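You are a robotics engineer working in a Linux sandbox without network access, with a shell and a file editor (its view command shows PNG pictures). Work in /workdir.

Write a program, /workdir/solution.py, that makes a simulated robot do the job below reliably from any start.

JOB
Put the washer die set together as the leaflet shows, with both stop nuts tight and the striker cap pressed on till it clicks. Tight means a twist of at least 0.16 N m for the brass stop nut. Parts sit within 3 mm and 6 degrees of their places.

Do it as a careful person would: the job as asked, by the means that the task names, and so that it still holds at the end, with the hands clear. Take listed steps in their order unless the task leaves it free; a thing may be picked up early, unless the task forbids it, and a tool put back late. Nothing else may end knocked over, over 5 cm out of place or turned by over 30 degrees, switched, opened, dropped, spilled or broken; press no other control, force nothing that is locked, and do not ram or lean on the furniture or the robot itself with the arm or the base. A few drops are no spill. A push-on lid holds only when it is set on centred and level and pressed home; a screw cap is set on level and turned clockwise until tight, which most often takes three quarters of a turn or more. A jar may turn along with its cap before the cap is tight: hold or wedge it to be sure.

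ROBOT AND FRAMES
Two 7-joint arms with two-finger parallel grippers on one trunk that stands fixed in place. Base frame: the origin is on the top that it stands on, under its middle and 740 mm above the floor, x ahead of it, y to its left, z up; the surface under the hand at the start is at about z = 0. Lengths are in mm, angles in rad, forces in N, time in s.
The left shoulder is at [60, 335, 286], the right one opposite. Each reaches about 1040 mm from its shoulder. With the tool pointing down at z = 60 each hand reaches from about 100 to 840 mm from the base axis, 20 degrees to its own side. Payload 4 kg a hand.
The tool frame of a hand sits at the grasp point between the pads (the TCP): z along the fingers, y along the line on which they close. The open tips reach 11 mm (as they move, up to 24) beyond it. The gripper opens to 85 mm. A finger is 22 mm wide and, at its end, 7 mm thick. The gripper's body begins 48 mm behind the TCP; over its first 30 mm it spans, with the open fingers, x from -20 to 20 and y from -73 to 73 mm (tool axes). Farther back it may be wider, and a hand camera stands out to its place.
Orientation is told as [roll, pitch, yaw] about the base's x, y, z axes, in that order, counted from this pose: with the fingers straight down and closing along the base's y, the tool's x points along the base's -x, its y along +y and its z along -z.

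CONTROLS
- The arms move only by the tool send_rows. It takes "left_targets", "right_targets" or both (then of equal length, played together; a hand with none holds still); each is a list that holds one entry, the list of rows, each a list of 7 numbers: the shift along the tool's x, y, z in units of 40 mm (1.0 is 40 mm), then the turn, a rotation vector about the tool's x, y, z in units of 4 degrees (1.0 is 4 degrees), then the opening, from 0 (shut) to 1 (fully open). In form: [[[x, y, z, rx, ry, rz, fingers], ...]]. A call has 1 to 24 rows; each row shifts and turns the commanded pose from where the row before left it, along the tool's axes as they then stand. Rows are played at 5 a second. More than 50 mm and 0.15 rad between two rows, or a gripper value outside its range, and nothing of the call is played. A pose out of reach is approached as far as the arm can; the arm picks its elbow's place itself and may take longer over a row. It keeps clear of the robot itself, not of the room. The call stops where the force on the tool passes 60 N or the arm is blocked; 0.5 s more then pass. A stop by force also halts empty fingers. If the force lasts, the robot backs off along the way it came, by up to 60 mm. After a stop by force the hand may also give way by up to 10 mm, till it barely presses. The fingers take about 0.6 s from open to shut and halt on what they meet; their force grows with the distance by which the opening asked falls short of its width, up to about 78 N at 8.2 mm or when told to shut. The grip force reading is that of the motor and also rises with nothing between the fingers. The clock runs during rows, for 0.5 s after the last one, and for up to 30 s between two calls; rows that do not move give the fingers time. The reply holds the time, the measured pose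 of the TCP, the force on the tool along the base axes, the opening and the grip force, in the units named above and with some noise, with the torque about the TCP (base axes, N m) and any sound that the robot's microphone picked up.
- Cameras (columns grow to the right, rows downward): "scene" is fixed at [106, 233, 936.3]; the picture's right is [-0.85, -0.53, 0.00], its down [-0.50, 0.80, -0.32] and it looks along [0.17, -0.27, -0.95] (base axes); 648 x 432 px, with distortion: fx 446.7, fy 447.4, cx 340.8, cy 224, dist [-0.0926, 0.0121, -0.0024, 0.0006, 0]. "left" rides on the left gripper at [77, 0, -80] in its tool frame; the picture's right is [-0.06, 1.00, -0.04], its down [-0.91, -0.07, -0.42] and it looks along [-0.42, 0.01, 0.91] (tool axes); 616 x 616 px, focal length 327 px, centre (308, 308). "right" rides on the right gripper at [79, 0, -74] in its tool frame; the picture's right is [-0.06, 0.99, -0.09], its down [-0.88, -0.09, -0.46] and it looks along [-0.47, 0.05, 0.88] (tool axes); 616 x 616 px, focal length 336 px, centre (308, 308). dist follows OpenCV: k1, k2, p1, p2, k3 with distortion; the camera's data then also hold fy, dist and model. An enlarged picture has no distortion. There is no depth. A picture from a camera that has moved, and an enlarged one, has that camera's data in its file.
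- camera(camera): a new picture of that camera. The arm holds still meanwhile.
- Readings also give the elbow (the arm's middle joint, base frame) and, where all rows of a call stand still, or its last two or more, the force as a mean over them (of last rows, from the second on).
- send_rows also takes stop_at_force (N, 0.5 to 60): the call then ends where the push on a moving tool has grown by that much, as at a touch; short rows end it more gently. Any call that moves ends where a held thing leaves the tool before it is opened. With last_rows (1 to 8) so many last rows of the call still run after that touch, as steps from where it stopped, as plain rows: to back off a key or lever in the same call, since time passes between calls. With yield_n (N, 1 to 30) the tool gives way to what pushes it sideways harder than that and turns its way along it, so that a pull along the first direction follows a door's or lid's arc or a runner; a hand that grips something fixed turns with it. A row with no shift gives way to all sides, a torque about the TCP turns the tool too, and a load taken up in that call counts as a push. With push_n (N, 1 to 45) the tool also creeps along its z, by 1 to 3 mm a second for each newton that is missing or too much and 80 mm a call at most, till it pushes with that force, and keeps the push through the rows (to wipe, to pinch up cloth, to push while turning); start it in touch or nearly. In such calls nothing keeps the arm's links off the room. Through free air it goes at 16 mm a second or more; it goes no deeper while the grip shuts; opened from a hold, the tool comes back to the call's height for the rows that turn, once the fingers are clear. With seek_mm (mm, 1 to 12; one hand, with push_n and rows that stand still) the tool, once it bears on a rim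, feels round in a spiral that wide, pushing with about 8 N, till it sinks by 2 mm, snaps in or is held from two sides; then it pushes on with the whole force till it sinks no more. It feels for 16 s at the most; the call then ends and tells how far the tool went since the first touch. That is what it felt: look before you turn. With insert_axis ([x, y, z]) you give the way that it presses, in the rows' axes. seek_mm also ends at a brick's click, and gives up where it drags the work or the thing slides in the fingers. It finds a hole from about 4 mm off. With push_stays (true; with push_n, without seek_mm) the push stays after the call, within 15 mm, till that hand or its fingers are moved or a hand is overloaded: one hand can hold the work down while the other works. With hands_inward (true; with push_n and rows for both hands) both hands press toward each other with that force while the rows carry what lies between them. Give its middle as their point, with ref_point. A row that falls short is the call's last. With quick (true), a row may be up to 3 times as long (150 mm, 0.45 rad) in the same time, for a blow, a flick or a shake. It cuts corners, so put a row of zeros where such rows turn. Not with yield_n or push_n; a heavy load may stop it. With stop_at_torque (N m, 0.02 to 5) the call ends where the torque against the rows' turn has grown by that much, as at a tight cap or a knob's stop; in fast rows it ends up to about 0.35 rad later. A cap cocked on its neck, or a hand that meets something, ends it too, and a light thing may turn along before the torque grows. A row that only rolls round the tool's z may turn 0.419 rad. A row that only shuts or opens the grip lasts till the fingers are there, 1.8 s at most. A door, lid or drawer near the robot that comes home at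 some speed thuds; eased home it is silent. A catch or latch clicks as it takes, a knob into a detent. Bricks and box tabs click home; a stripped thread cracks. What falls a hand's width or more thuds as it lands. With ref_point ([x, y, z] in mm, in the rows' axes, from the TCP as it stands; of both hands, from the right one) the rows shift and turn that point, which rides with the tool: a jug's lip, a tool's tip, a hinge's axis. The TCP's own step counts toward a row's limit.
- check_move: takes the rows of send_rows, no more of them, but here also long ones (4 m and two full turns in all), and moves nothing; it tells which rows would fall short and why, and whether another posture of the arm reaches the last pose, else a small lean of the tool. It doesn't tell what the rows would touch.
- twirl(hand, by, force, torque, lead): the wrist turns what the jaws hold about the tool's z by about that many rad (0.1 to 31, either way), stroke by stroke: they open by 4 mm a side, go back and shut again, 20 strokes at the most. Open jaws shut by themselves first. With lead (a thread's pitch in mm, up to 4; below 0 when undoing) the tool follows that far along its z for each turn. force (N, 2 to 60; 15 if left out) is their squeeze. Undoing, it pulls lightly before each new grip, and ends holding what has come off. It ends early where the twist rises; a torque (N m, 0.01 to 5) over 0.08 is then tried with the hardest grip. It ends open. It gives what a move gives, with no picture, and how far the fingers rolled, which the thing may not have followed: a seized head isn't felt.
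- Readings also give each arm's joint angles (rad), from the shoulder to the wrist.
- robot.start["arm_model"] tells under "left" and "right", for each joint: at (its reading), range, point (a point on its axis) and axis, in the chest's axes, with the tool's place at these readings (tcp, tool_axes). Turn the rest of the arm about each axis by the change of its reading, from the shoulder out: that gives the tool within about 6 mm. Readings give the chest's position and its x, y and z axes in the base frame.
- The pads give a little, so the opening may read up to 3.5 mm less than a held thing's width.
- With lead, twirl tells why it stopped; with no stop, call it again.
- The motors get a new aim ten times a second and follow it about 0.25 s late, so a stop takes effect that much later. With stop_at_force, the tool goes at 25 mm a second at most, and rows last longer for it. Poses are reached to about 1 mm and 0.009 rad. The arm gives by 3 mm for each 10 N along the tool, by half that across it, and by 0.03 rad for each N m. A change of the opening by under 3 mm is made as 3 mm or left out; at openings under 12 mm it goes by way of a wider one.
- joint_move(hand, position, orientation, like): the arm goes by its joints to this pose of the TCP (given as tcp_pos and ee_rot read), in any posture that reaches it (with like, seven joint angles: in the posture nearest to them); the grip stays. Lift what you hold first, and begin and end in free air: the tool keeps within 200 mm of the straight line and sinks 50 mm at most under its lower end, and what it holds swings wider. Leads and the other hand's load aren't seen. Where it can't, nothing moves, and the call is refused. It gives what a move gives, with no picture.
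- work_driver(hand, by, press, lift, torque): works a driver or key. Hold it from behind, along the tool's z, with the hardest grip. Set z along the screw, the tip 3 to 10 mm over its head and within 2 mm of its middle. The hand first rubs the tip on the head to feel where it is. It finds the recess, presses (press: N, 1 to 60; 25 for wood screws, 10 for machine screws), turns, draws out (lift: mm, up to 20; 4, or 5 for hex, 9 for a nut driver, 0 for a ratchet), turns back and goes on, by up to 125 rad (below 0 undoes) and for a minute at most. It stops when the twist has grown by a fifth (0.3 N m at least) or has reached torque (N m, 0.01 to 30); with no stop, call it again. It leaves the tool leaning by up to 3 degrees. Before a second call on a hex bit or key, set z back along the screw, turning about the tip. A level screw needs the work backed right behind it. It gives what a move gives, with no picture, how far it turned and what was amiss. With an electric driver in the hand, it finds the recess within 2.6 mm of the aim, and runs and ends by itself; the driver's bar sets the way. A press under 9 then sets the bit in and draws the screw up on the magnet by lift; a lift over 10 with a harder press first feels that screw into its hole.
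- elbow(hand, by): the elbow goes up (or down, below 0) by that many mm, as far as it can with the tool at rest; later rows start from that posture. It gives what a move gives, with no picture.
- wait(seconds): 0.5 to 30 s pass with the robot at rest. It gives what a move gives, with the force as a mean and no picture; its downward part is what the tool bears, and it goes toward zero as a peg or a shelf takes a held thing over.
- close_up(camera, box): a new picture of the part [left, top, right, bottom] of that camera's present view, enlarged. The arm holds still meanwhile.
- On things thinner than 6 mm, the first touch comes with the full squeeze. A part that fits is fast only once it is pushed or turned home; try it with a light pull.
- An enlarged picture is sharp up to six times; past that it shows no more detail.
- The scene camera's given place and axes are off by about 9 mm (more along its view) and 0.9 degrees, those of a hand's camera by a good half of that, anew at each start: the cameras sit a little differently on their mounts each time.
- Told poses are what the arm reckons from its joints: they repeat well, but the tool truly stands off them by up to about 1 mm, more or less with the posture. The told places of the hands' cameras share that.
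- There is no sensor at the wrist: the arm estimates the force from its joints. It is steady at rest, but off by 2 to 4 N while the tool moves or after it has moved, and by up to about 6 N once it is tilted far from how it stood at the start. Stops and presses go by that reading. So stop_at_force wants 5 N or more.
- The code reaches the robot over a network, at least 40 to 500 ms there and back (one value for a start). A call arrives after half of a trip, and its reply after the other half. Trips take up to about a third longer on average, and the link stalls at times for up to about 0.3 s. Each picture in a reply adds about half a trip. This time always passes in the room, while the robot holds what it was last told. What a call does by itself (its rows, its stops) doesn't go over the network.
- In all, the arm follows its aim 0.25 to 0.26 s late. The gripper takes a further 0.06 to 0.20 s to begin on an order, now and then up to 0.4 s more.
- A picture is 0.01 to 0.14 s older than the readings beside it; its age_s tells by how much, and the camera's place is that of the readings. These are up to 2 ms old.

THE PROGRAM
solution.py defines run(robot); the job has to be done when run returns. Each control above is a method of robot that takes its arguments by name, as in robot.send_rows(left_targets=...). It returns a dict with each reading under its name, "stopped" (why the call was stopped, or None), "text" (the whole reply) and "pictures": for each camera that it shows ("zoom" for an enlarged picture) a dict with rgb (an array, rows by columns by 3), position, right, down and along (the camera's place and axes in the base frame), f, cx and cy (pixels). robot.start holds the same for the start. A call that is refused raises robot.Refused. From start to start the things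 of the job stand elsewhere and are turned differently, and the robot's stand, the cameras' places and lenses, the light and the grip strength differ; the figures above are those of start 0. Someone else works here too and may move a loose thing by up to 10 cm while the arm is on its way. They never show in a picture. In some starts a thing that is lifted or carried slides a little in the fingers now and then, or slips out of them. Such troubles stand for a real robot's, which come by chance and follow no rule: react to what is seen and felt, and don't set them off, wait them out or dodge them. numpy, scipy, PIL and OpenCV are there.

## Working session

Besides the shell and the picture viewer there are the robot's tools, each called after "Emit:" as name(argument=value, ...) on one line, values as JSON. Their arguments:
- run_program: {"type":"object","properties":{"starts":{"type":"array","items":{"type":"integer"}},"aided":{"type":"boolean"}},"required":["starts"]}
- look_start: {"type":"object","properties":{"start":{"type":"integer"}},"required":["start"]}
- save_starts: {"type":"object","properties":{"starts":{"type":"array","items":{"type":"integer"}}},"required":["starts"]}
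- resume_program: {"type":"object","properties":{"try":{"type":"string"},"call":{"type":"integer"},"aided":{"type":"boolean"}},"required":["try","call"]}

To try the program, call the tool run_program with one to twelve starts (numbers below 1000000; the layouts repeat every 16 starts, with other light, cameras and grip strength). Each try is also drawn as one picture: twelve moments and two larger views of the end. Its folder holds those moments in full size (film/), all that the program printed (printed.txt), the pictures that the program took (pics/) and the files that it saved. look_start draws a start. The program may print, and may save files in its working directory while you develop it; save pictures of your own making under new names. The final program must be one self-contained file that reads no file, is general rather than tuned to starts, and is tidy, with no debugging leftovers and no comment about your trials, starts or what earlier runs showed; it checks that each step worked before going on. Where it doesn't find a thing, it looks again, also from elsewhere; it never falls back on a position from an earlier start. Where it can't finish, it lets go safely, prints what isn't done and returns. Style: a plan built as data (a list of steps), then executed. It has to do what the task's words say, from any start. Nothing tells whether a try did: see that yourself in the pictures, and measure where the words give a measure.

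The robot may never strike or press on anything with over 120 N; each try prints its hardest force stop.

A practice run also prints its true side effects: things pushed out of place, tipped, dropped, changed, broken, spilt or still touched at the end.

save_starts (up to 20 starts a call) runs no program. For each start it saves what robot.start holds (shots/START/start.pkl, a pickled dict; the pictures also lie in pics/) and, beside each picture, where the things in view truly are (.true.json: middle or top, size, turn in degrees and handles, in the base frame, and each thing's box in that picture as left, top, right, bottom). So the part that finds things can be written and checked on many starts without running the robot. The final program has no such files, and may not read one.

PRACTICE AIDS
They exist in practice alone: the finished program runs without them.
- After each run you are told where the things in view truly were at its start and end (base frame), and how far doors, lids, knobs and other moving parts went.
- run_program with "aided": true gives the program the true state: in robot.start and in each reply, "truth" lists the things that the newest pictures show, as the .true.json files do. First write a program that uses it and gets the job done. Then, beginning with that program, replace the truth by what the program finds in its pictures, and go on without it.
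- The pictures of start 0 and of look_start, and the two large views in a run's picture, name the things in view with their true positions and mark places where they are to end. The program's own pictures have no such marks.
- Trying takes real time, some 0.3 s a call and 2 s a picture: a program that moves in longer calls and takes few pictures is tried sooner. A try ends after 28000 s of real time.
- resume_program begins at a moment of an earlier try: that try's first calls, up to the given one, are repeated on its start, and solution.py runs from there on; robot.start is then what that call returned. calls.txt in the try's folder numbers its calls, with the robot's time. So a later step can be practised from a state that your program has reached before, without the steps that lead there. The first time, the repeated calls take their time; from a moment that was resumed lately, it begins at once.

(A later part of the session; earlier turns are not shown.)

View /workdir/runs/002_start1/pics/011_zoom.png

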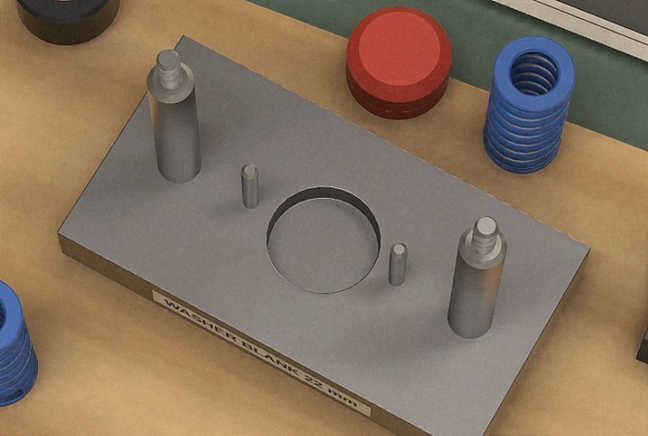

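```bash
cd /workdir; cat > solution.py <<'EOF'
import numpy as np
from scipy.spatial.transform import Rotation as Rot
D=np.diag([-1.,1,-1])
def proj(c,P):
    d=np.array(P)-c['position']; z=d@c['along']
    return np.array([c['cx']+c['f']*(d@c['right'])/z, c['cy']+c['f']*(d@c['down'])/z]), z
def run(robot):
    st=[robot.start]
    def move(h,p,R,g=1):
        r=st[0]
        p0=np.array(r[h+'_tcp_pos']); R0=Rot.from_euler('xyz',r[h+'_ee_rot']).as_matrix()@D
        rv=Rot.from_matrix(R0.T@R).as_rotvec()
        n=int(max(np.linalg.norm(p-p0)/40,np.linalg.norm(rv)/0.13))+1
        rows=[]
        for i in range(n):
            Ri=R0@Rot.from_rotvec(rv*i/n).as_matrix()
            rows.append([*(Ri.T@(p-p0)/n/40),*(rv/n/np.radians(4)),g])
        for i in range(0,n,24):
            st[0]=robot.send_rows(**{h+'_targets':[rows[i:i+24]]})
        print(h,p,st[0][h+'_tcp_pos'],st[0][h+'_ee_rot'],st[0]['stopped'],list(st[0]['pictures']), st[0][h+'_joint angles'])
    T=robot.start['truth']
    move('right',np.array([380,-380,300.]),D)
    print(st[0]['text'])
    for h in ('left','right'):
      for t in T:
        if 'washer' in t['name']: continue
        c=np.array(t['centre'])
        if (c[1]>0)!=(h=='left'): continue
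        for dx,pitch in ((70,0),(-70,-0.5)):
            move(h,np.array([min(c[0]+dx,470),c[1],160.]),Rot.from_euler('y',pitch).as_matrix()@D)
            r=robot.camera(camera=h); cam=r['pictures'][h]
            uv,z=proj(cam,c); s=max(52,cam['f']*np.linalg.norm(t['size'])*0.55/z)
            box=np.clip([uv[0]-s,uv[1]-s,uv[0]+s,uv[1]+s],0,616).astype(int).tolist()
            r=robot.close_up(camera=h,box=box); print(t['name'],box,r['text'],r['pictures']['zoom']['rgb'].shape)
      move(h,np.array([380,380 if h=='left' else -380,300.]),D)
    print(r.keys())
    print(robot.camera(camera=h).keys())
EOF
```

```text
(no output)
```

Emit:
run_program(starts=[1], aided=true)

```text
start 1: the program ran to its end; ended at 50 s after 64 calls; force stops 0; side effects: none; picture: runs/003_start1/film.png
truly, at the start (base frame, mm): die shoe middle [372.0, 47.0, 67.0], turned -92.0 degrees; die ring middle [421.0, 182.0, 20.0], turned -173.0 degrees; yellow stripper bridge middle [344.0, 262.0, 21.0], turned -2.0 degrees; blue die spring middle [280.0, 132.0, 39.0], turned -107.0 degrees; blue die spring middle [450.0, 4.0, 39.0], turned 86.0 degrees; punch plate middle [230.0, 5.0, 17.0], turned 101.0 degrees; blanking punch middle [265.0, 229.0, 45.0], turned -177.0 degrees; red striker cap middle [452.0, 57.0, 20.0], turned 162.0 degrees; brass stop nut middle [345.0, -205.0, 18.0], turned 149.0 degrees; brass stop nut middle [209.0, -199.0, 8.0], turned 30.0 degrees; washer die set leaflet middle [592.0, 93.0, 129.0], turned -86.0 degrees; washer die set kit board middle [329.0, 50.0, 15.0], turned -85.0 degrees
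truly, at the end (base frame, mm): die shoe middle [372.0, 47.0, 67.0], turned -92.0 degrees; die ring middle [421.0, 182.0, 20.0], turned -173.0 degrees; yellow stripper bridge middle [344.0, 262.0, 21.0], turned -2.0 degrees; blue die spring middle [280.0, 132.0, 39.0], turned -107.0 degrees; blue die spring middle [450.0, 4.0, 39.0], turned 86.0 degrees; punch plate middle [230.0, 5.0, 17.0], turned 101.0 degrees; blanking punch middle [265.0, 229.0, 45.0], turned -177.0 degrees; red striker cap middle [452.0, 57.0, 20.0], turned 162.0 degrees; brass stop nut middle [345.0, -205.0, 18.0], turned 149.0 degrees; brass stop nut middle [209.0, -199.0, 8.0], turned 30.0 degrees; washer die set leaflet middle [592.0, 93.0, 129.0], turned -86.0 degrees; washer die set kit board middle [329.0, 50.0, 15.0], turned -85.0 degrees
 329] 2.08 times; it has an f, cx and cy of its own (616, 616, 3)
left [160.   5. 160.] [160.2, 5.9, 159.7] [-0.002, -0.501, -0.004] None [] [1.431, 0.365, -0.361, 2.154, 0.801, 0.935, 0.784]
punch plate [177, 145, 425, 394] 2.47 times; it has an f, cx and cy of its own (616, 616, 3)
left [335. 229. 160.] [334.3, 229.6, 159.2] [-0.003, 0.005, 0.005] None [] [-0.236, 0.258, -0.686, 2.185, 0.225, 0.771, 2.539]
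blanking punch [216, 105, 379, 268] 3.78 times; it has an f, cx and cy of its own (616, 616, 3)
left [195. 229. 160.] [262.4, 229.2, 159.7] [0.005, -0.255, 0.004] None [] [-0.258, -0.099, -0.838, 2.531, 0.157, 0.471, 2.419]
blanking punch [223, 185, 375, 337] 4.05 times; it has an f, cx and cy of its own (616, 616, 3)
left [470.  57. 160.] [469.0, 55.7, 159.6] [-0.004, 0.005, -0.002] None [] [0.126, 0.717, -0.787, 1.546, 0.541, 1.108, 2.108]
red striker cap [252, 211, 356, 315] 5.92 times; it has an f, cx and cy of its own (616, 616, 3)
left [382.  57. 160.] [382.7, 57.7, 160.9] [0.005, -0.503, -0.002] None [] [0.73, 0.354, -0.342, 2.161, 1.04, 0.648, 1.248]
red striker cap [248, 218, 352, 322] 5.92 times; it has an f, cx and cy of its own (616, 616, 3)
left [380. 380. 300.] [381.1, 379.7, 299.3] [-0.007, -0.002, -0.009] None [] [-1.215, 0.218, -1.239, 1.798, 0.208, 1.276, 3.072]
right [ 415. -205.  160.] [413.7, -205.7, 161.1] [0.0, -0.002, 0.007] None [] [-0.34, 0.529, -0.955, 1.943, 0.532, 0.944, 2.272]
brass stop nut [251, 97, 355, 201] 5.92 times; it has an f, cx and cy of its own (616, 616, 3)
right [ 275. -205.  160.] [302.8, -204.1, 159.4] [0.002, -0.398, -0.002] None [] [-0.065, 0.04, -0.86, 2.529, 0.826, 0.426, 1.614]
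brass stop nut [248, 186, 352, 290] 5.92 times; it has an f, cx and cy of its own (616, 616, 3)
right [ 279. -199.  160.] [279.0, -198.1, 160.9] [-0.003, 0.0, 0.0] None [] [-0.368, 0.244, -1.052, 2.276, 0.311, 0.768, 2.244]
brass stop nut [248, 94, 352, 198] 5.92 times; it has an f, cx and cy of its own (616, 616, 3)
right [ 139. -199.  160.] [215.2, -198.2, 160.4] [0.002, -0.23, -0.003] None [] [-0.501, -0.326, -1.119, 2.532, -0.293, 0.585, 2.747]
brass stop nut [247, 147, 351, 251] 5.92 times; it has an f, cx and cy of its own (616, 616, 3)
right [ 380. -380.  300.] [380.9, -379.8, 300.3] [0.003, 0.002, 0.007] None [] [1.677, -0.241, 1.632, 1.848, 0.246, 1.29, 3.033]
dict_keys(['stopped', 'text', '5.92 times; it has an f, cx and cy of its own', 'truth', 'pictures'])
dict_keys(['stopped', 'text', 'taken', 'truth', 'pictures'])
```

```bash
cd /workdir; grep -E "^(left|right) " runs/003_start1/printed.txt | cut -c1-170 | head -14; cat > sheet.py <<'EOF'
import cv2,glob,numpy as np,sys
def sheet(fs,out,cols=4,size=400,labels=None):
    ims=[]
    for i,f in enumerate(fs):
        im=cv2.imread(f) if isinstance(f,str) else f
        s=size/max(im.shape[:2]); im=cv2.resize(im,None,fx=s,fy=s,interpolation=cv2.INTER_AREA)
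        o=np.zeros((size,size,3),np.uint8); o[:im.shape[0],:im.shape[1]]=im[:size,:size]
        lab=labels[i] if labels else (f.split('/')[-1][:-4] if isinstance(f,str) else str(i))
        cv2.putText(o,lab,(4,16),0,0.5,(0,0,0),3);cv2.putText(o,lab,(4,16),0,0.5,(0,255,255),1); ims.append(o)
    while len(ims)%cols: ims.append(ims[0]*0)
    cv2.imwrite(out,np.vstack([np.hstack(ims[i:i+cols]) for i in range(0,len(ims),cols)]))
if __name__=='__main__':
    sheet(sys.argv[4:],sys.argv[1],int(sys.argv[2]),int(sys.argv[3]))
EOF
python3 sheet.py tmp/a.png 5 380 runs/003_start1/pics/*zoom.png
```

```text
right [ 380. -380.  300.] [379.8, -379.9, 300.0] [-0.002, -0.002, -0.003] None [] [-1.222, 0.215, -1.255, 1.799, 0.216, 1.279, 3.049]
right joints allow a turn about the tool's z of: [6.283, -1.047]
left [442.  47. 160.] [442.1, 47.4, 159.7] [0.003, 0.002, 0.001] None [] [0.058, 0.777, -1.012, 1.606, 0.705, 1.168, 1.908]
left [302.  47. 160.] [301.7, 46.9, 160.7] [-0.005, -0.501, -0.001] None [] [0.801, 0.337, -0.553, 2.238, 1.047, 0.78, 0.991]
left [470. 182. 160.] [470.1, 182.6, 159.6] [-0.007, 0.002, 0.0] None [] [-0.293, 0.695, -1.016, 1.747, 0.658, 1.08, 2.197]
left [351. 182. 160.] [351.0, 181.7, 160.5] [0.012, -0.504, -0.004] None [] [0.241, 0.166, -0.635, 2.482, 1.243, 0.508, 1.175]
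left [414. 262. 160.] [414.0, 261.9, 159.2] [-0.01, 0.004, 0.002] None [] [-0.557, 0.541, -1.038, 1.984, 0.565, 0.942, 2.37]
left [274. 262. 160.] [316.9, 261.7, 160.3] [0.005, -0.349, -0.002] None [] [-1.114, 0.197, -1.655, 2.531, 0.899, 0.476, 1.848]
left [350. 132. 160.] [349.6, 131.4, 159.6] [0.002, 0.003, -0.002] None [] [-0.236, 0.63, -1.23, 2.007, 0.705, 1.026, 1.803]
left [210. 132. 160.] [209.9, 132.9, 160.4] [-0.002, -0.503, 0.004] None [] [0.675, 0.211, -0.998, 2.501, 0.97, 0.86, 0.689]
left [470.   4. 160.] [470.9, 3.3, 159.5] [0.004, 0.009, -0.004] None [] [0.178, 0.853, -0.96, 1.412, 0.705, 1.25, 1.944]
left [380.   4. 160.] [379.1, 3.4, 159.6] [-0.002, -0.508, 0.009] None [] [0.663, 0.482, -0.579, 2.025, 1.098, 0.833, 1.14]
left [300.   5. 160.] [300.6, 5.3, 159.9] [0.0, 0.0, -0.003] None [] [0.332, 0.564, -0.876, 1.852, 0.52, 0.972, 1.709]
left [160.   5. 160.] [160.2, 5.9, 159.7] [-0.002, -0.501, -0.004] None [] [1.431, 0.365, -0.361, 2.154, 0.801, 0.935, 0.784]
```

View /workdir/tmp/a.png

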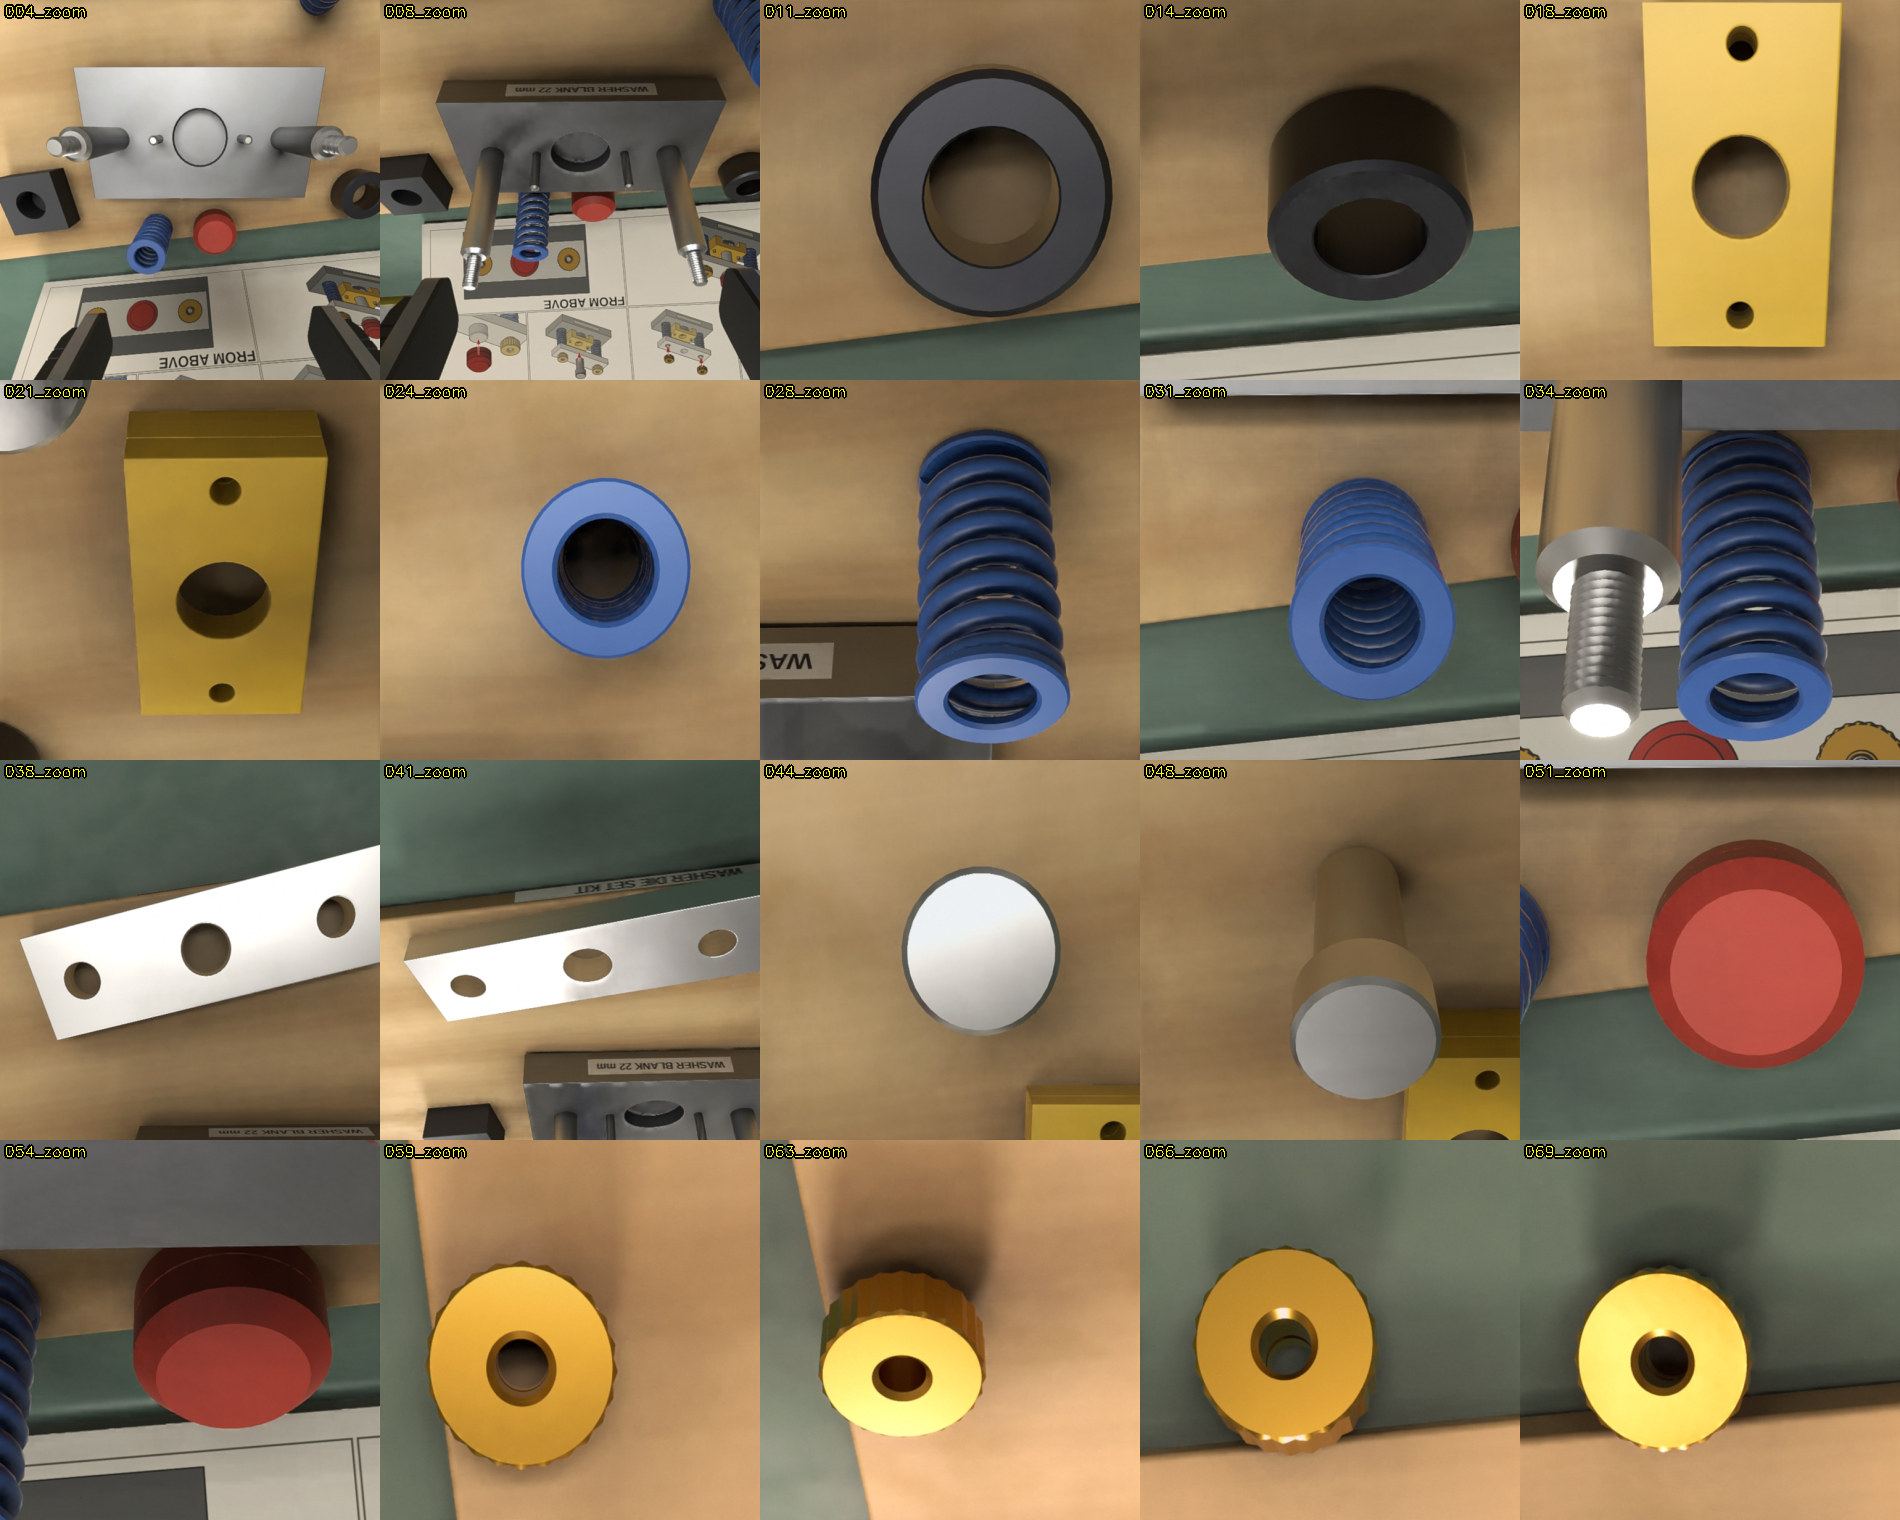

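```bash
cd /workdir
python3 -c "
import pickle,numpy as np
from scipy.spatial.transform import Rotation as Rot
D=np.diag([-1.,1,-1])
np.set_printoptions(precision=2,suppress=True)
for i in range(16):
    s=pickle.load(open(f'shots/{i}/start.pkl','rb'))
    o=[]
    for h in ('left','right'):
        c=s['pictures'][h];R=Rot.from_euler('xyz',s[h+'_ee_rot']).as_matrix()@D
        o+=[R.T@(c['position']-s[h+'_tcp_pos']),R.T@c['along'],c['f'],'dist' in c]
    print(i,*o,s['chest position'],s['pictures']['scene']['f'])
"; python3 -c "import torch" ; python3 -c "import numba"; python3 -c "import matplotlib"; python3 --version
cat > solution.py <<'EOF'
import numpy as np
from scipy.spatial.transform import Rotation as Rot
D=np.diag([-1.,1,-1])
def run(robot):
    def rows(rs,h='left',**k):
        r=robot.send_rows(**{h+'_targets':[rs]},**k)
        print(np.round(np.sum(rs,0)[:6]*[40,40,40,.0698,.0698,.0698],3),r['time_s'],r[h+'_tcp_pos'],r[h+'_ee_rot'],r[h+'_ft_force'],r[h+'_finger_gap'],r['stopped'])
        return r
    Z=[0,0,0,0,0,0,1]
    rows([[1,0,0.5,0,0,0,1]]*3)
    for i in range(3): rows([Z])
    for i in range(5): rows([[0.3/40,0,0,0,0,0,1]])
    for i in range(5): rows([[-0.3/40,0,0,0,0,0,1]])
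    for i in range(4): rows([[0,1/40,0,0,0,0,1]])
    for i in range(4): rows([[0,0,5/40,0,0,0,1]])
    for i in range(4): rows([[0,0,0,0.05,0,0,1]])
    for i in range(2):
        rows([[0,-1,0,0,0,0,1]]*3)
        r=rows([[0,1,0,0,0,0,1]]*3)
    print(r['text'])
    r=robot.check_move(left_targets=[[[0,-5,0,0,0,0,1],[0,0,0,0,0,22,1],[7,5,0,0,0,0,1],[0,0,0,0,0,-80,1]]]); print(r)
    r=robot.check_move(left_targets=[[[0,-2,0,0,0,0,1]]]); print(r)
    r=robot.check_move(left_targets=[[[-1,-10,0,0,0,0,1]]]); print(r)
    r=robot.check_move(left_targets=[[[6,0,0,0,0,0,1]]]); print(r)
    r=robot.check_move(left_targets=[[[0,-6.7,0,0,0,0,1],[7,0,0,0,0,0,1]]]); print(r)
    r=robot.joint_move(hand='left',position=[350,150,250],orientation=[0,0,0])
    r=robot.joint_move(hand='right',position=[350,-150,330],orientation=[0,-1.1,1.5708]); print(r['text'])
    robot.camera(camera='right');robot.camera(camera='left')
    rows([[0,0,0,0,0,4.5,1]]*5)
    robot.camera(camera='right')
    for g in (0.55,0.35,0):
        rows([[0,0,0,0,0,0,g]])
        robot.camera(camera='right');robot.camera(camera='left')
EOF
```

```text
0 [ 77.4   1.5 -80.8] [-0.42  0.01  0.91] 327.4 False [ 79.1   -0.25 -74.1 ] [-0.47  0.05  0.88] 336.1 False [0.0, -0.1, 285.7] 446.7
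1 [ 80.6   2.2 -82.3] [-0.4   0.    0.92] 330.0 False [ 80.13  -2.16 -74.85] [-0.46  0.02  0.89] 346.9 False [-0.0, 0.3, 285.8] 456.4
2 [ 79.     5.04 -79.51] [-0.37  0.03  0.93] 397.7 False [ 84.7  -2.6 -80. ] [-0.45  0.05  0.89] 372.0 False [-0.1, -0.0, 285.8] 455.5
3 [ 79.02   7.44 -80.4 ] [-0.45  0.06  0.89] 352.4 False [ 78.8  -1.7 -81. ] [-0.5  -0.01  0.86] 357.2 False [-0.0, -0.1, 285.9] 550.0
4 [ 79.81   4.9  -77.39] [-0.45  0.07  0.89] 398.1 False [ 80.09   4.96 -77.1 ] [-0.49 -0.07  0.87] 405.2 False [0.1, 0.2, 285.8] 555.5
5 [ 77.91  -3.24 -78.9 ] [-0.37  0.02  0.93] 332.6 False [ 80.    0.6 -75.3] [-0.4  -0.03  0.92] 376.6 False [0.0, 0.0, 285.7] 443.7
6 [ 84.64  -0.23 -78.97] [-0.37  0.06  0.93] 389.1 False [ 85.   -4.6 -77.6] [-0.44 -0.03  0.9 ] 332.2 False [0.1, 0.1, 285.9] 531.0
7 [ 82.02   6.   -78.48] [-0.42 -0.01  0.91] 339.4 False [ 80.62   3.55 -76.77] [-0.51  0.04  0.86] 388.5 False [0.0, -0.0, 285.9] 492.0
8 [ 79.7  -0.6 -82.1] [-0.51  0.    0.86] 405.6 False [ 86.   -1.5 -78.6] [-0.4   0.02  0.92] 323.5 False [-0.2, 0.0, 285.8] 481.1
9 [ 86.5   1.5 -81.9] [-0.38  0.02  0.92] 380.7 False [ 77.4  -0.3 -80.5] [-0.4  -0.03  0.92] 364.7 False [-0.1, 0.1, 285.8] 479.6
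10 [ 77.8  -1.9 -82. ] [-0.42  0.03  0.91] 351.5 False [ 79.9  -5.8 -76.7] [-0.47  0.04  0.88] 385.0 False [-0.1, 0.1, 285.9] 512.0
11 [ 84.4  -1.5 -79.4] [-0.37  0.04  0.93] 376.1 False [ 76.71  -4.95 -74.7 ] [-0.45 -0.07  0.89] 328.6 False [0.1, 0.1, 285.9] 561.1
12 [ 79.5    0.56 -77.  ] [-0.37  0.07  0.92] 347.6 False [ 86.9   -1.23 -81.1 ] [-0.35  0.06  0.94] 345.2 False [-0.1, 0.1, 285.7] 472.8
13 [ 78.11  -5.04 -80.  ] [-0.35 -0.01  0.94] 407.0 False [ 76.28   0.04 -78.02] [-0.4  -0.03  0.92] 381.1 False [0.0, 0.1, 285.9] 533.8
14 [ 76.33   6.59 -77.  ] [-0.4   0.04  0.92] 366.4 False [ 84.94  -1.87 -80.07] [-0.4  -0.04  0.91] 374.0 False [-0.1, 0.1, 286.0] 515.4
15 [ 75.54   4.75 -77.15] [-0.42 -0.02  0.91] 342.7 False [ 80.98   2.84 -80.92] [-0.35 -0.04  0.94] 358.5 False [-0.1, -0.1, 285.8] 475.3
Python 3.13.15Traceback (most recent call last):
  File "<string>", line 1, in <module>
    import torch
ModuleNotFoundError: No module named 'torch'
Traceback (most recent call last):
  File "<string>", line 1, in <module>
    import numba
ModuleNotFoundError: No module named 'numba'
Traceback (most recent call last):
  File "<string>", line 1, in <module>
    import matplotlib
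ModuleNotFoundError: No module named 'matplotlib'
```

Emit:
run_program(starts=[1])

```text
start 1: the program ran to its end; ended at 47 s after 50 calls; force stops 0; side effects: none; picture: runs/004_start1/film.png
truly, at the start (base frame, mm): die shoe middle [372.0, 47.0, 67.0], turned -92.0 degrees; die ring middle [421.0, 182.0, 20.0], turned -173.0 degrees; yellow stripper bridge middle [344.0, 262.0, 21.0], turned -2.0 degrees; blue die spring middle [280.0, 132.0, 39.0], turned -107.0 degrees; blue die spring middle [450.0, 4.0, 39.0], turned 86.0 degrees; punch plate middle [230.0, 5.0, 17.0], turned 101.0 degrees; blanking punch middle [265.0, 229.0, 45.0], turned -177.0 degrees; red striker cap middle [452.0, 57.0, 20.0], turned 162.0 degrees; brass stop nut middle [345.0, -205.0, 18.0], turned 149.0 degrees; brass stop nut middle [209.0, -199.0, 8.0], turned 30.0 degrees; washer die set leaflet middle [592.0, 93.0, 129.0], turned -86.0 degrees; washer die set kit board middle [329.0, 50.0, 15.0], turned -85.0 degrees
truly, at the end (base frame, mm): die shoe middle [372.0, 47.0, 67.0], turned -92.0 degrees; die ring middle [421.0, 182.0, 20.0], turned -173.0 degrees; yellow stripper bridge middle [344.0, 262.0, 21.0], turned -2.0 degrees; blue die spring middle [280.0, 132.0, 39.0], turned -107.0 degrees; blue die spring middle [450.0, 4.0, 39.0], turned 86.0 degrees; punch plate middle [230.0, 5.0, 17.0], turned 101.0 degrees; blanking punch middle [265.0, 229.0, 45.0], turned -177.0 degrees; red striker cap middle [452.0, 57.0, 20.0], turned 162.0 degrees; brass stop nut middle [345.0, -205.0, 18.0], turned 149.0 degrees; brass stop nut middle [209.0, -199.0, 8.0], turned 30.0 degrees; washer die set kit board middle [329.0, 50.0, 15.0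], turned -85.0 degrees; washer die set leaflet middle [592.0, 93.0, 129.0], turned -86.0 degrees
at its end (1 is at the shoulder); short by 190.0 mm and 0.0 rad; another posture of the arm reaches the last pose)', 'left hand would fall short': 'row 3, 4 (row 3: joint 6, 7 at its end (1 is at the shoulder); short by 190.0 mm and 0.0 rad; another posture of the arm reaches the last pose)', 'pictures': {}}
{'stopped': None, 'text': 'every row is in reach', 'every row is in reach': '', 'pictures': {}}
{'stopped': None, 'text': 'left hand would fall short: row 1 (row 1: the arm would meet the other arm; short by 43.0 mm and 0.0 rad; no clear posture reaches the last pose from here; it does with the tool turned by [-0.262, 0.0, 0.0] rad about the base axes)', 'left hand would fall short': 'row 1 (row 1: the arm would meet the other arm; short by 43.0 mm and 0.0 rad; no clear posture reaches the last pose from here; it does with the tool turned by [-0.262, 0.0, 0.0] rad about the base axes)', 'pictures': {}}
{'stopped': None, 'text': "left hand would fall short: row 1 (row 1: the arm would meet the robot's body; short by 95.0 mm and 0.0 rad; no clear posture reaches the last pose from here)", 'left hand would fall short': "row 1 (row 1: the arm would meet the robot's body; short by 95.0 mm and 0.0 rad; no clear posture reaches the last pose from here)", 'pictures': {}}
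{'stopped': None, 'text': 'every row is in reach', 'every row is in reach': '', 'pictures': {}}
time_s: 40.6
left_tcp_pos: [350.0, 149.9, 250.4]
left_ee_rot: [0.005, 0.002, -0.002]
left_ft_force: [0.0, 0.3, -0.8]
left_wrist_torque: [-0.12, -0.01, -0.02]
left_finger_gap: 85.2
left_finger_force: 0.0
left_joint angles: [-0.309, 0.312, -1.093, 1.868, 0.307, 1.15, 2.25]
left_elbow: [175.0, 376.1, 688.0]
right_tcp_pos: [349.3, -150.1, 330.3]
right_ee_rot: [-0.004, -1.1, 1.576]
right_ft_force: [2.7, 0.9, 0.6]
right_wrist_torque: [-0.07, 0.27, 0.04]
right_finger_gap: 85.2
right_finger_force: 0.0
right_joint angles: [-0.358, 0.209, -0.04, 2.168, -1.018, 1.431, -0.726]
right_elbow: [139.9, -365.9, 696.9]
chest position: [-0.0, 0.3, 285.8]
chest axes: [[1.0, 0.0, 0.0], [0.0, 1.0, 0.0], [0.0, 0.0, 1.0]]
[0.   0.   0.   0.   0.   1.57] 42.6 [350.1, 150.1, 250.5] [0.002, 0.0, -1.573] [-0.8, -1.6, -0.8] 85.2 None
[0. 0. 0. 0. 0. 0.] 43.9 [350.2, 150.4, 249.9] [0.002, -0.002, -1.573] [-0.5, -1.0, -0.2] 47.2 None
[0. 0. 0. 0. 0. 0.] 45.1 [350.2, 150.4, 249.9] [0.002, -0.002, -1.573] [-0.6, -1.0, -0.3] 29.2 None
[0. 0. 0. 0. 0. 0.] 46.4 [350.2, 150.4, 249.8] [0.002, -0.002, -1.573] [-0.5, -1.1, -0.4] 0.0 None
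```

```bash
cd /workdir; head -56 runs/004_start1/printed.txt | cut -c1-150; python3 sheet.py tmp/a.png 3 560 $(ls runs/004_start1/pics/0[0-9][0-9]_{right,left}.png | grep -v 000_ | sort)
```

```text
[120.   0.  60.   0.   0.   0.] 1.3 [350.3, 271.4, 202.9] [0.0, -0.002, 0.002] [0.7, 0.1, 0.3] 85.2 None
[0. 0. 0. 0. 0. 0.] 2.1 [350.8, 271.2, 203.0] [0.0, 0.0, 0.0] [0.8, 0.0, 0.2] 85.2 None
[0. 0. 0. 0. 0. 0.] 2.9 [350.7, 271.2, 202.9] [0.0, 0.0, 0.0] [0.8, -0.1, 0.3] 85.2 None
[0. 0. 0. 0. 0. 0.] 3.6 [350.7, 271.2, 203.0] [0.0, 0.0, 0.0] [0.9, -0.1, 0.3] 85.2 None
[0.3 0.  0.  0.  0.  0. ] 4.4 [350.8, 271.2, 203.0] [0.0, 0.0, 0.0] [0.8, 0.0, 0.3] 85.2 None
[0.3 0.  0.  0.  0.  0. ] 5.2 [350.8, 271.2, 203.0] [0.0, 0.0, 0.0] [0.8, -0.1, 0.2] 85.2 None
[0.3 0.  0.  0.  0.  0. ] 5.9 [349.8, 271.6, 202.9] [0.0, 0.0, 0.0] [0.2, -0.9, -1.3] 85.2 None
[0.3 0.  0.  0.  0.  0. ] 6.7 [349.9, 271.4, 202.9] [0.0, 0.0, 0.0] [-0.2, -0.7, -1.1] 85.2 None
[0.3 0.  0.  0.  0.  0. ] 7.5 [349.9, 271.4, 202.9] [0.0, 0.0, 0.0] [-0.4, -0.7, -1.1] 85.2 None
[-0.3  0.   0.   0.   0.   0. ] 8.2 [349.9, 271.4, 202.9] [0.0, 0.0, 0.0] [-0.3, -0.8, -1.1] 85.2 None
[-0.3  0.   0.   0.   0.   0. ] 9.0 [349.9, 271.4, 202.9] [0.0, 0.0, 0.0] [-0.3, -0.7, -1.2] 85.2 None
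[-0.3  0.   0.   0.   0.   0. ] 9.7 [349.9, 271.4, 202.9] [0.0, 0.0, 0.0] [-0.3, -0.8, -1.1] 85.2 None
[-0.3  0.   0.   0.   0.   0. ] 10.5 [349.9, 271.4, 202.9] [0.0, 0.0, 0.0] [-0.3, -0.8, -1.1] 85.2 None
[-0.3  0.   0.   0.   0.   0. ] 11.3 [350.9, 271.8, 202.9] [0.0, 0.0, 0.0] [-0.5, -0.7, -1.5] 85.2 None
[0. 1. 0. 0. 0. 0.] 12.0 [350.8, 271.8, 202.8] [0.0, 0.0, 0.0] [-0.4, -0.7, -1.5] 85.2 None
[0. 1. 0. 0. 0. 0.] 12.8 [351.4, 273.3, 202.7] [0.0, 0.0, 0.0] [-0.5, -0.1, -1.2] 85.2 None
[0. 1. 0. 0. 0. 0.] 13.6 [350.6, 273.9, 202.6] [0.0, 0.0, 0.0] [-1.0, -0.5, -1.2] 85.2 None
[0. 1. 0. 0. 0. 0.] 14.3 [351.2, 275.6, 202.7] [0.0, 0.0, 0.0] [-1.0, 0.1, -1.0] 85.2 None
[0. 0. 5. 0. 0. 0.] 15.1 [350.3, 274.9, 197.2] [0.0, 0.0, 0.0] [-1.1, 0.1, -0.4] 85.2 None
[0. 0. 5. 0. 0. 0.] 15.8 [350.8, 275.1, 192.5] [0.0, 0.0, 0.002] [0.8, 0.2, -0.2] 85.2 None
[0. 0. 5. 0. 0. 0.] 16.6 [350.9, 275.1, 187.8] [0.0, 0.0, 0.0] [0.8, 0.2, 0.9] 85.2 None
[0. 0. 5. 0. 0. 0.] 17.4 [350.7, 275.5, 182.3] [0.0, 0.002, 0.0] [0.5, 0.0, 0.2] 85.2 None
[0.    0.    0.    0.003 0.    0.   ] 18.1 [351.0, 275.3, 182.6] [0.0, 0.0, 0.0] [0.6, 0.0, 0.2] 85.2 None
[0.    0.    0.    0.003 0.    0.   ] 18.9 [351.0, 275.1, 182.6] [-0.009, -0.005, 0.0] [0.1, -0.1, -0.6] 85.2 None
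[0.    0.    0.    0.003 0.    0.   ] 19.7 [351.0, 275.4, 182.6] [-0.007, -0.003, 0.0] [0.1, -0.2, -0.6] 85.2 None
[0.    0.    0.    0.003 0.    0.   ] 20.4 [351.1, 275.6, 182.6] [-0.012, 0.004, 0.0] [-0.4, -0.8, -0.1] 85.2 None
[   0. -120.    0.    0.    0.    0.] 21.8 [350.6, 154.8, 184.3] [-0.01, 0.004, 0.0] [-0.8, -0.8, -0.5] 85.2 None
[  0. 120.   0.   0.   0.   0.] 23.7 [350.9, 275.1, 182.6] [-0.015, 0.002, 0.002] [-1.6, -0.5, -1.6] 85.2 None
[   0. -120.    0.    0.    0.    0.] 25.7 [350.5, 156.3, 184.6] [-0.015, 0.002, 0.002] [1.0, -0.3, -1.3] 85.2 None
[  0. 120.   0.   0.   0.   0.] 27.6 [351.6, 274.4, 182.6] [-0.014, 0.002, 0.002] [-0.3, -0.6, -1.4] 85.2 None
time_s: 27.6
left_tcp_pos: [351.6, 274.4, 182.6]
left_ee_rot: [-0.014, 0.002, 0.002]
left_ft_force: [-0.3, -0.6, -1.4]
left_wrist_torque: [0.01, -0.03, 0.03]
left_finger_gap: 85.2
left_finger_force: 0.1
left_joint angles: [-0.843, 0.478, -1.358, 2.126, 0.557, 0.977, 2.32]
left_elbow: [176.8, 476.9, 661.9]
right_tcp_pos: [429.5, -163.8, 276.2]
right_ee_rot: [0.004, 0.002, -0.007]
right_ft_force: [-0.2, 0.2, 0.3]
right_wrist_torque: [-0.07, 0.0, -0.02]
right_finger_gap: 85.2
right_finger_force: 0.0
right_joint angles: [-0.173, 0.37, -0.82, 1.634, 0.278, 1.26, 2.438]
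right_elbow: [203.9, -362.9, 679.8]
left joints allow a turn about the tool's z of: [1.571, -5.934]
chest position: [-0.0, 0.3, 285.8]
chest axes: [[1.0, 0.0, 0.0], [0.0, 1.0, 0.0], [0.0, 0.0, 1.0]]
{'stopped': None, 'text': 'left hand would fall short: row 3, 4 (row 3: joint 6, 7 at its end (1 is at the shoulder); short by 190.0 mm and 0.0 rad; a
{'stopped': None, 'text': 'every row is in reach', 'every row is in reach': '', 'pictures': {}}
{'stopped': None, 'text': 'left hand would fall short: row 1 (row 1: the arm would meet the other arm; short by 43.0 mm and 0.0 rad; no clear posture 
{'stopped': None, 'text': "left hand would fall short: row 1 (row 1: the arm would meet the robot's body; short by 95.0 mm and 0.0 rad; no clear postu
{'stopped': None, 'text': 'every row is in reach', 'every row is in reach': '', 'pictures': {}}
time_s: 40.6
```

View /workdir/tmp/a.png

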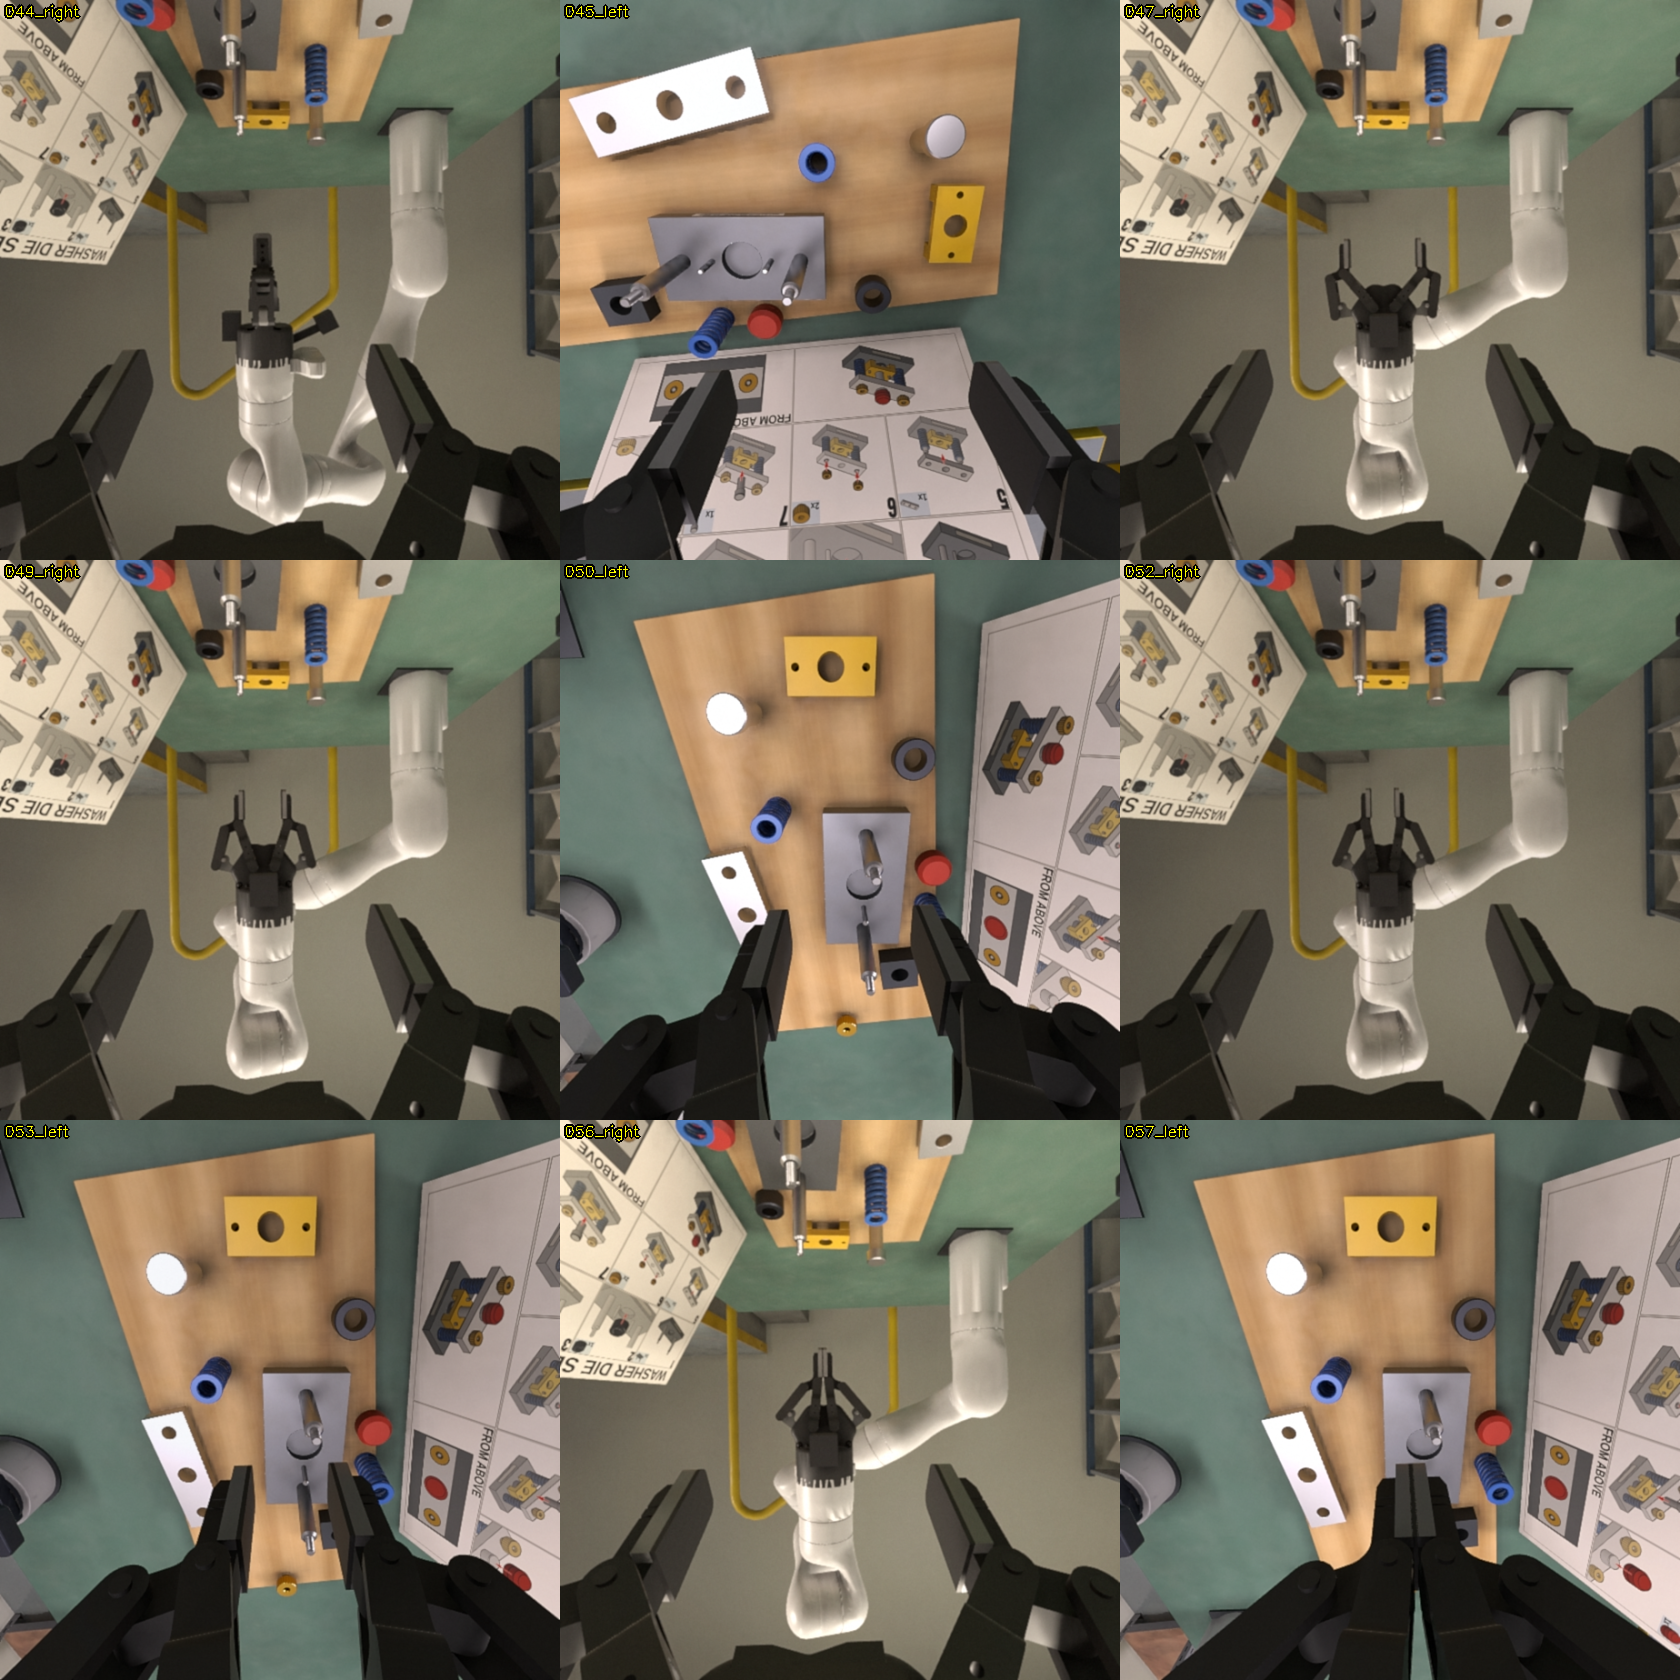

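```bash
cd /workdir
cat > solution.py <<'EOF'
import numpy as np, pickle
from scipy.spatial.transform import Rotation as Rot
D=np.diag([-1.,1,-1])
def proj(c,P):
    d=np.array(P)-c['position']; z=d@c['along']
    return np.array([c['cx']+c['f']*(d@c['right'])/z, c['cy']+c['f']*(d@c['down'])/z]), z
def E(r,p,y): return Rot.from_euler('xyz',[r,p,y]).as_matrix()@D
def run(robot):
    st=[robot.start]; G={'left':1,'right':1}; log=[]
    def move(h,p,R):
        p=np.array(p,float); r=st[0]
        p0=np.array(r[h+'_tcp_pos']); R0=Rot.from_euler('xyz',r[h+'_ee_rot']).as_matrix()@D
        rv=Rot.from_matrix(R0.T@R).as_rotvec()
        n=int(max(np.linalg.norm(p-p0)/30,np.linalg.norm(rv)/0.13))+1
        rows=[]
        for i in range(n):
            Ri=R0@Rot.from_rotvec(rv*i/n).as_matrix()
            rows.append([*(Ri.T@(p-p0)/n/40),*(rv/n/np.radians(4)),G[h]])
        for i in range(0,n,24):
            st[0]=robot.send_rows(**{h+'_targets':[rows[i:i+24]]})
        if np.linalg.norm(p-st[0][h+'_tcp_pos'])>3: print('short',h,p,st[0][h+'_tcp_pos'],st[0]['text'][:200])
    def grip(g):
        G['left']=g; st[0]=robot.send_rows(left_targets=[[[0]*6+[g]]]); print('gap',st[0]['left_finger_gap'],st[0]['left_finger_force'])
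    def zoom(h,P,size,name):
        s0=robot.start; c=s0['pictures'][h]; Q=E(*st[0][h+'_ee_rot'])@E(*s0[h+'_ee_rot']).T
        cam=dict(c,position=Q@(c['position']-s0[h+'_tcp_pos'])+st[0][h+'_tcp_pos'],**{k:Q@c[k] for k in ('right','down','along')})
        uv,z=proj(cam,P); s=max(52,cam['f']*size/z)
        box=np.clip([uv[0]-s,uv[1]-s,uv[0]+s,uv[1]+s],0,616).astype(int).tolist()
        r=robot.close_up(camera=h,box=box); log.append((name,h,r['pictures']['zoom'],{k:v for k,v in st[0].items() if k!='pictures'}))
    T=robot.start['truth']
    st[0]=robot.joint_move(hand='right',position=[330,-30,330],orientation=[0,-1.15,1.5708])
    done=set()
    for t in T:
        c=np.array(t['centre']); n=t['name']
        if 'washer' in n or 'shoe' in n or n in done or c[1]<-170: continue
        done.add(n)
        if c[1]<100: move('right',[330,-400,400],E(0,-1.15,1.5708))
        yaw=0.3
        if 'plate' in n or 'bridge' in n: yaw=np.radians((t['yaw']+20)%180-20)
        if 'cap' in n: yaw=-0.4
        w=t['size'][1]; top=t['foot_top_z'][1]
        move('left',[c[0],c[1],220],E(0,0,yaw)); grip((w+16)/85)
        f0=robot.wait(seconds=1)['left_ft_force']
        move('left',[c[0],c[1],top+10],E(0,0,yaw)); grip((w-9)/85)
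        move('left',[c[0],c[1],220],E(0,0,yaw))
        print(n,f0,robot.wait(seconds=1)['left_ft_force'])
        for R in (E(0,0,0),E(-0.9,0,0)):
            move('left',[330,130,250],R)
            move('right',[330,-30,330],E(0,-1.15,1.5708))
            P=np.array([330,130,250])+R[:,2]*(10+t['size'][2]/2)
            zoom('right',P,np.linalg.norm(t['size'])*0.6,n)
            zoom('left',P,np.linalg.norm(t['size'])*0.6,n)
        if c[1]<100: move('right',[330,-400,400],E(0,-1.15,1.5708))
        move('left',[c[0],c[1],220],E(0,0,yaw))
        move('left',[c[0],c[1],top+11],E(0,0,yaw)); grip((w+16)/85)
        move('left',[c[0],c[1],220],E(0,0,yaw))
    pickle.dump(log,open('log.pkl','wb'))
EOF
```

```text
(no output)
```

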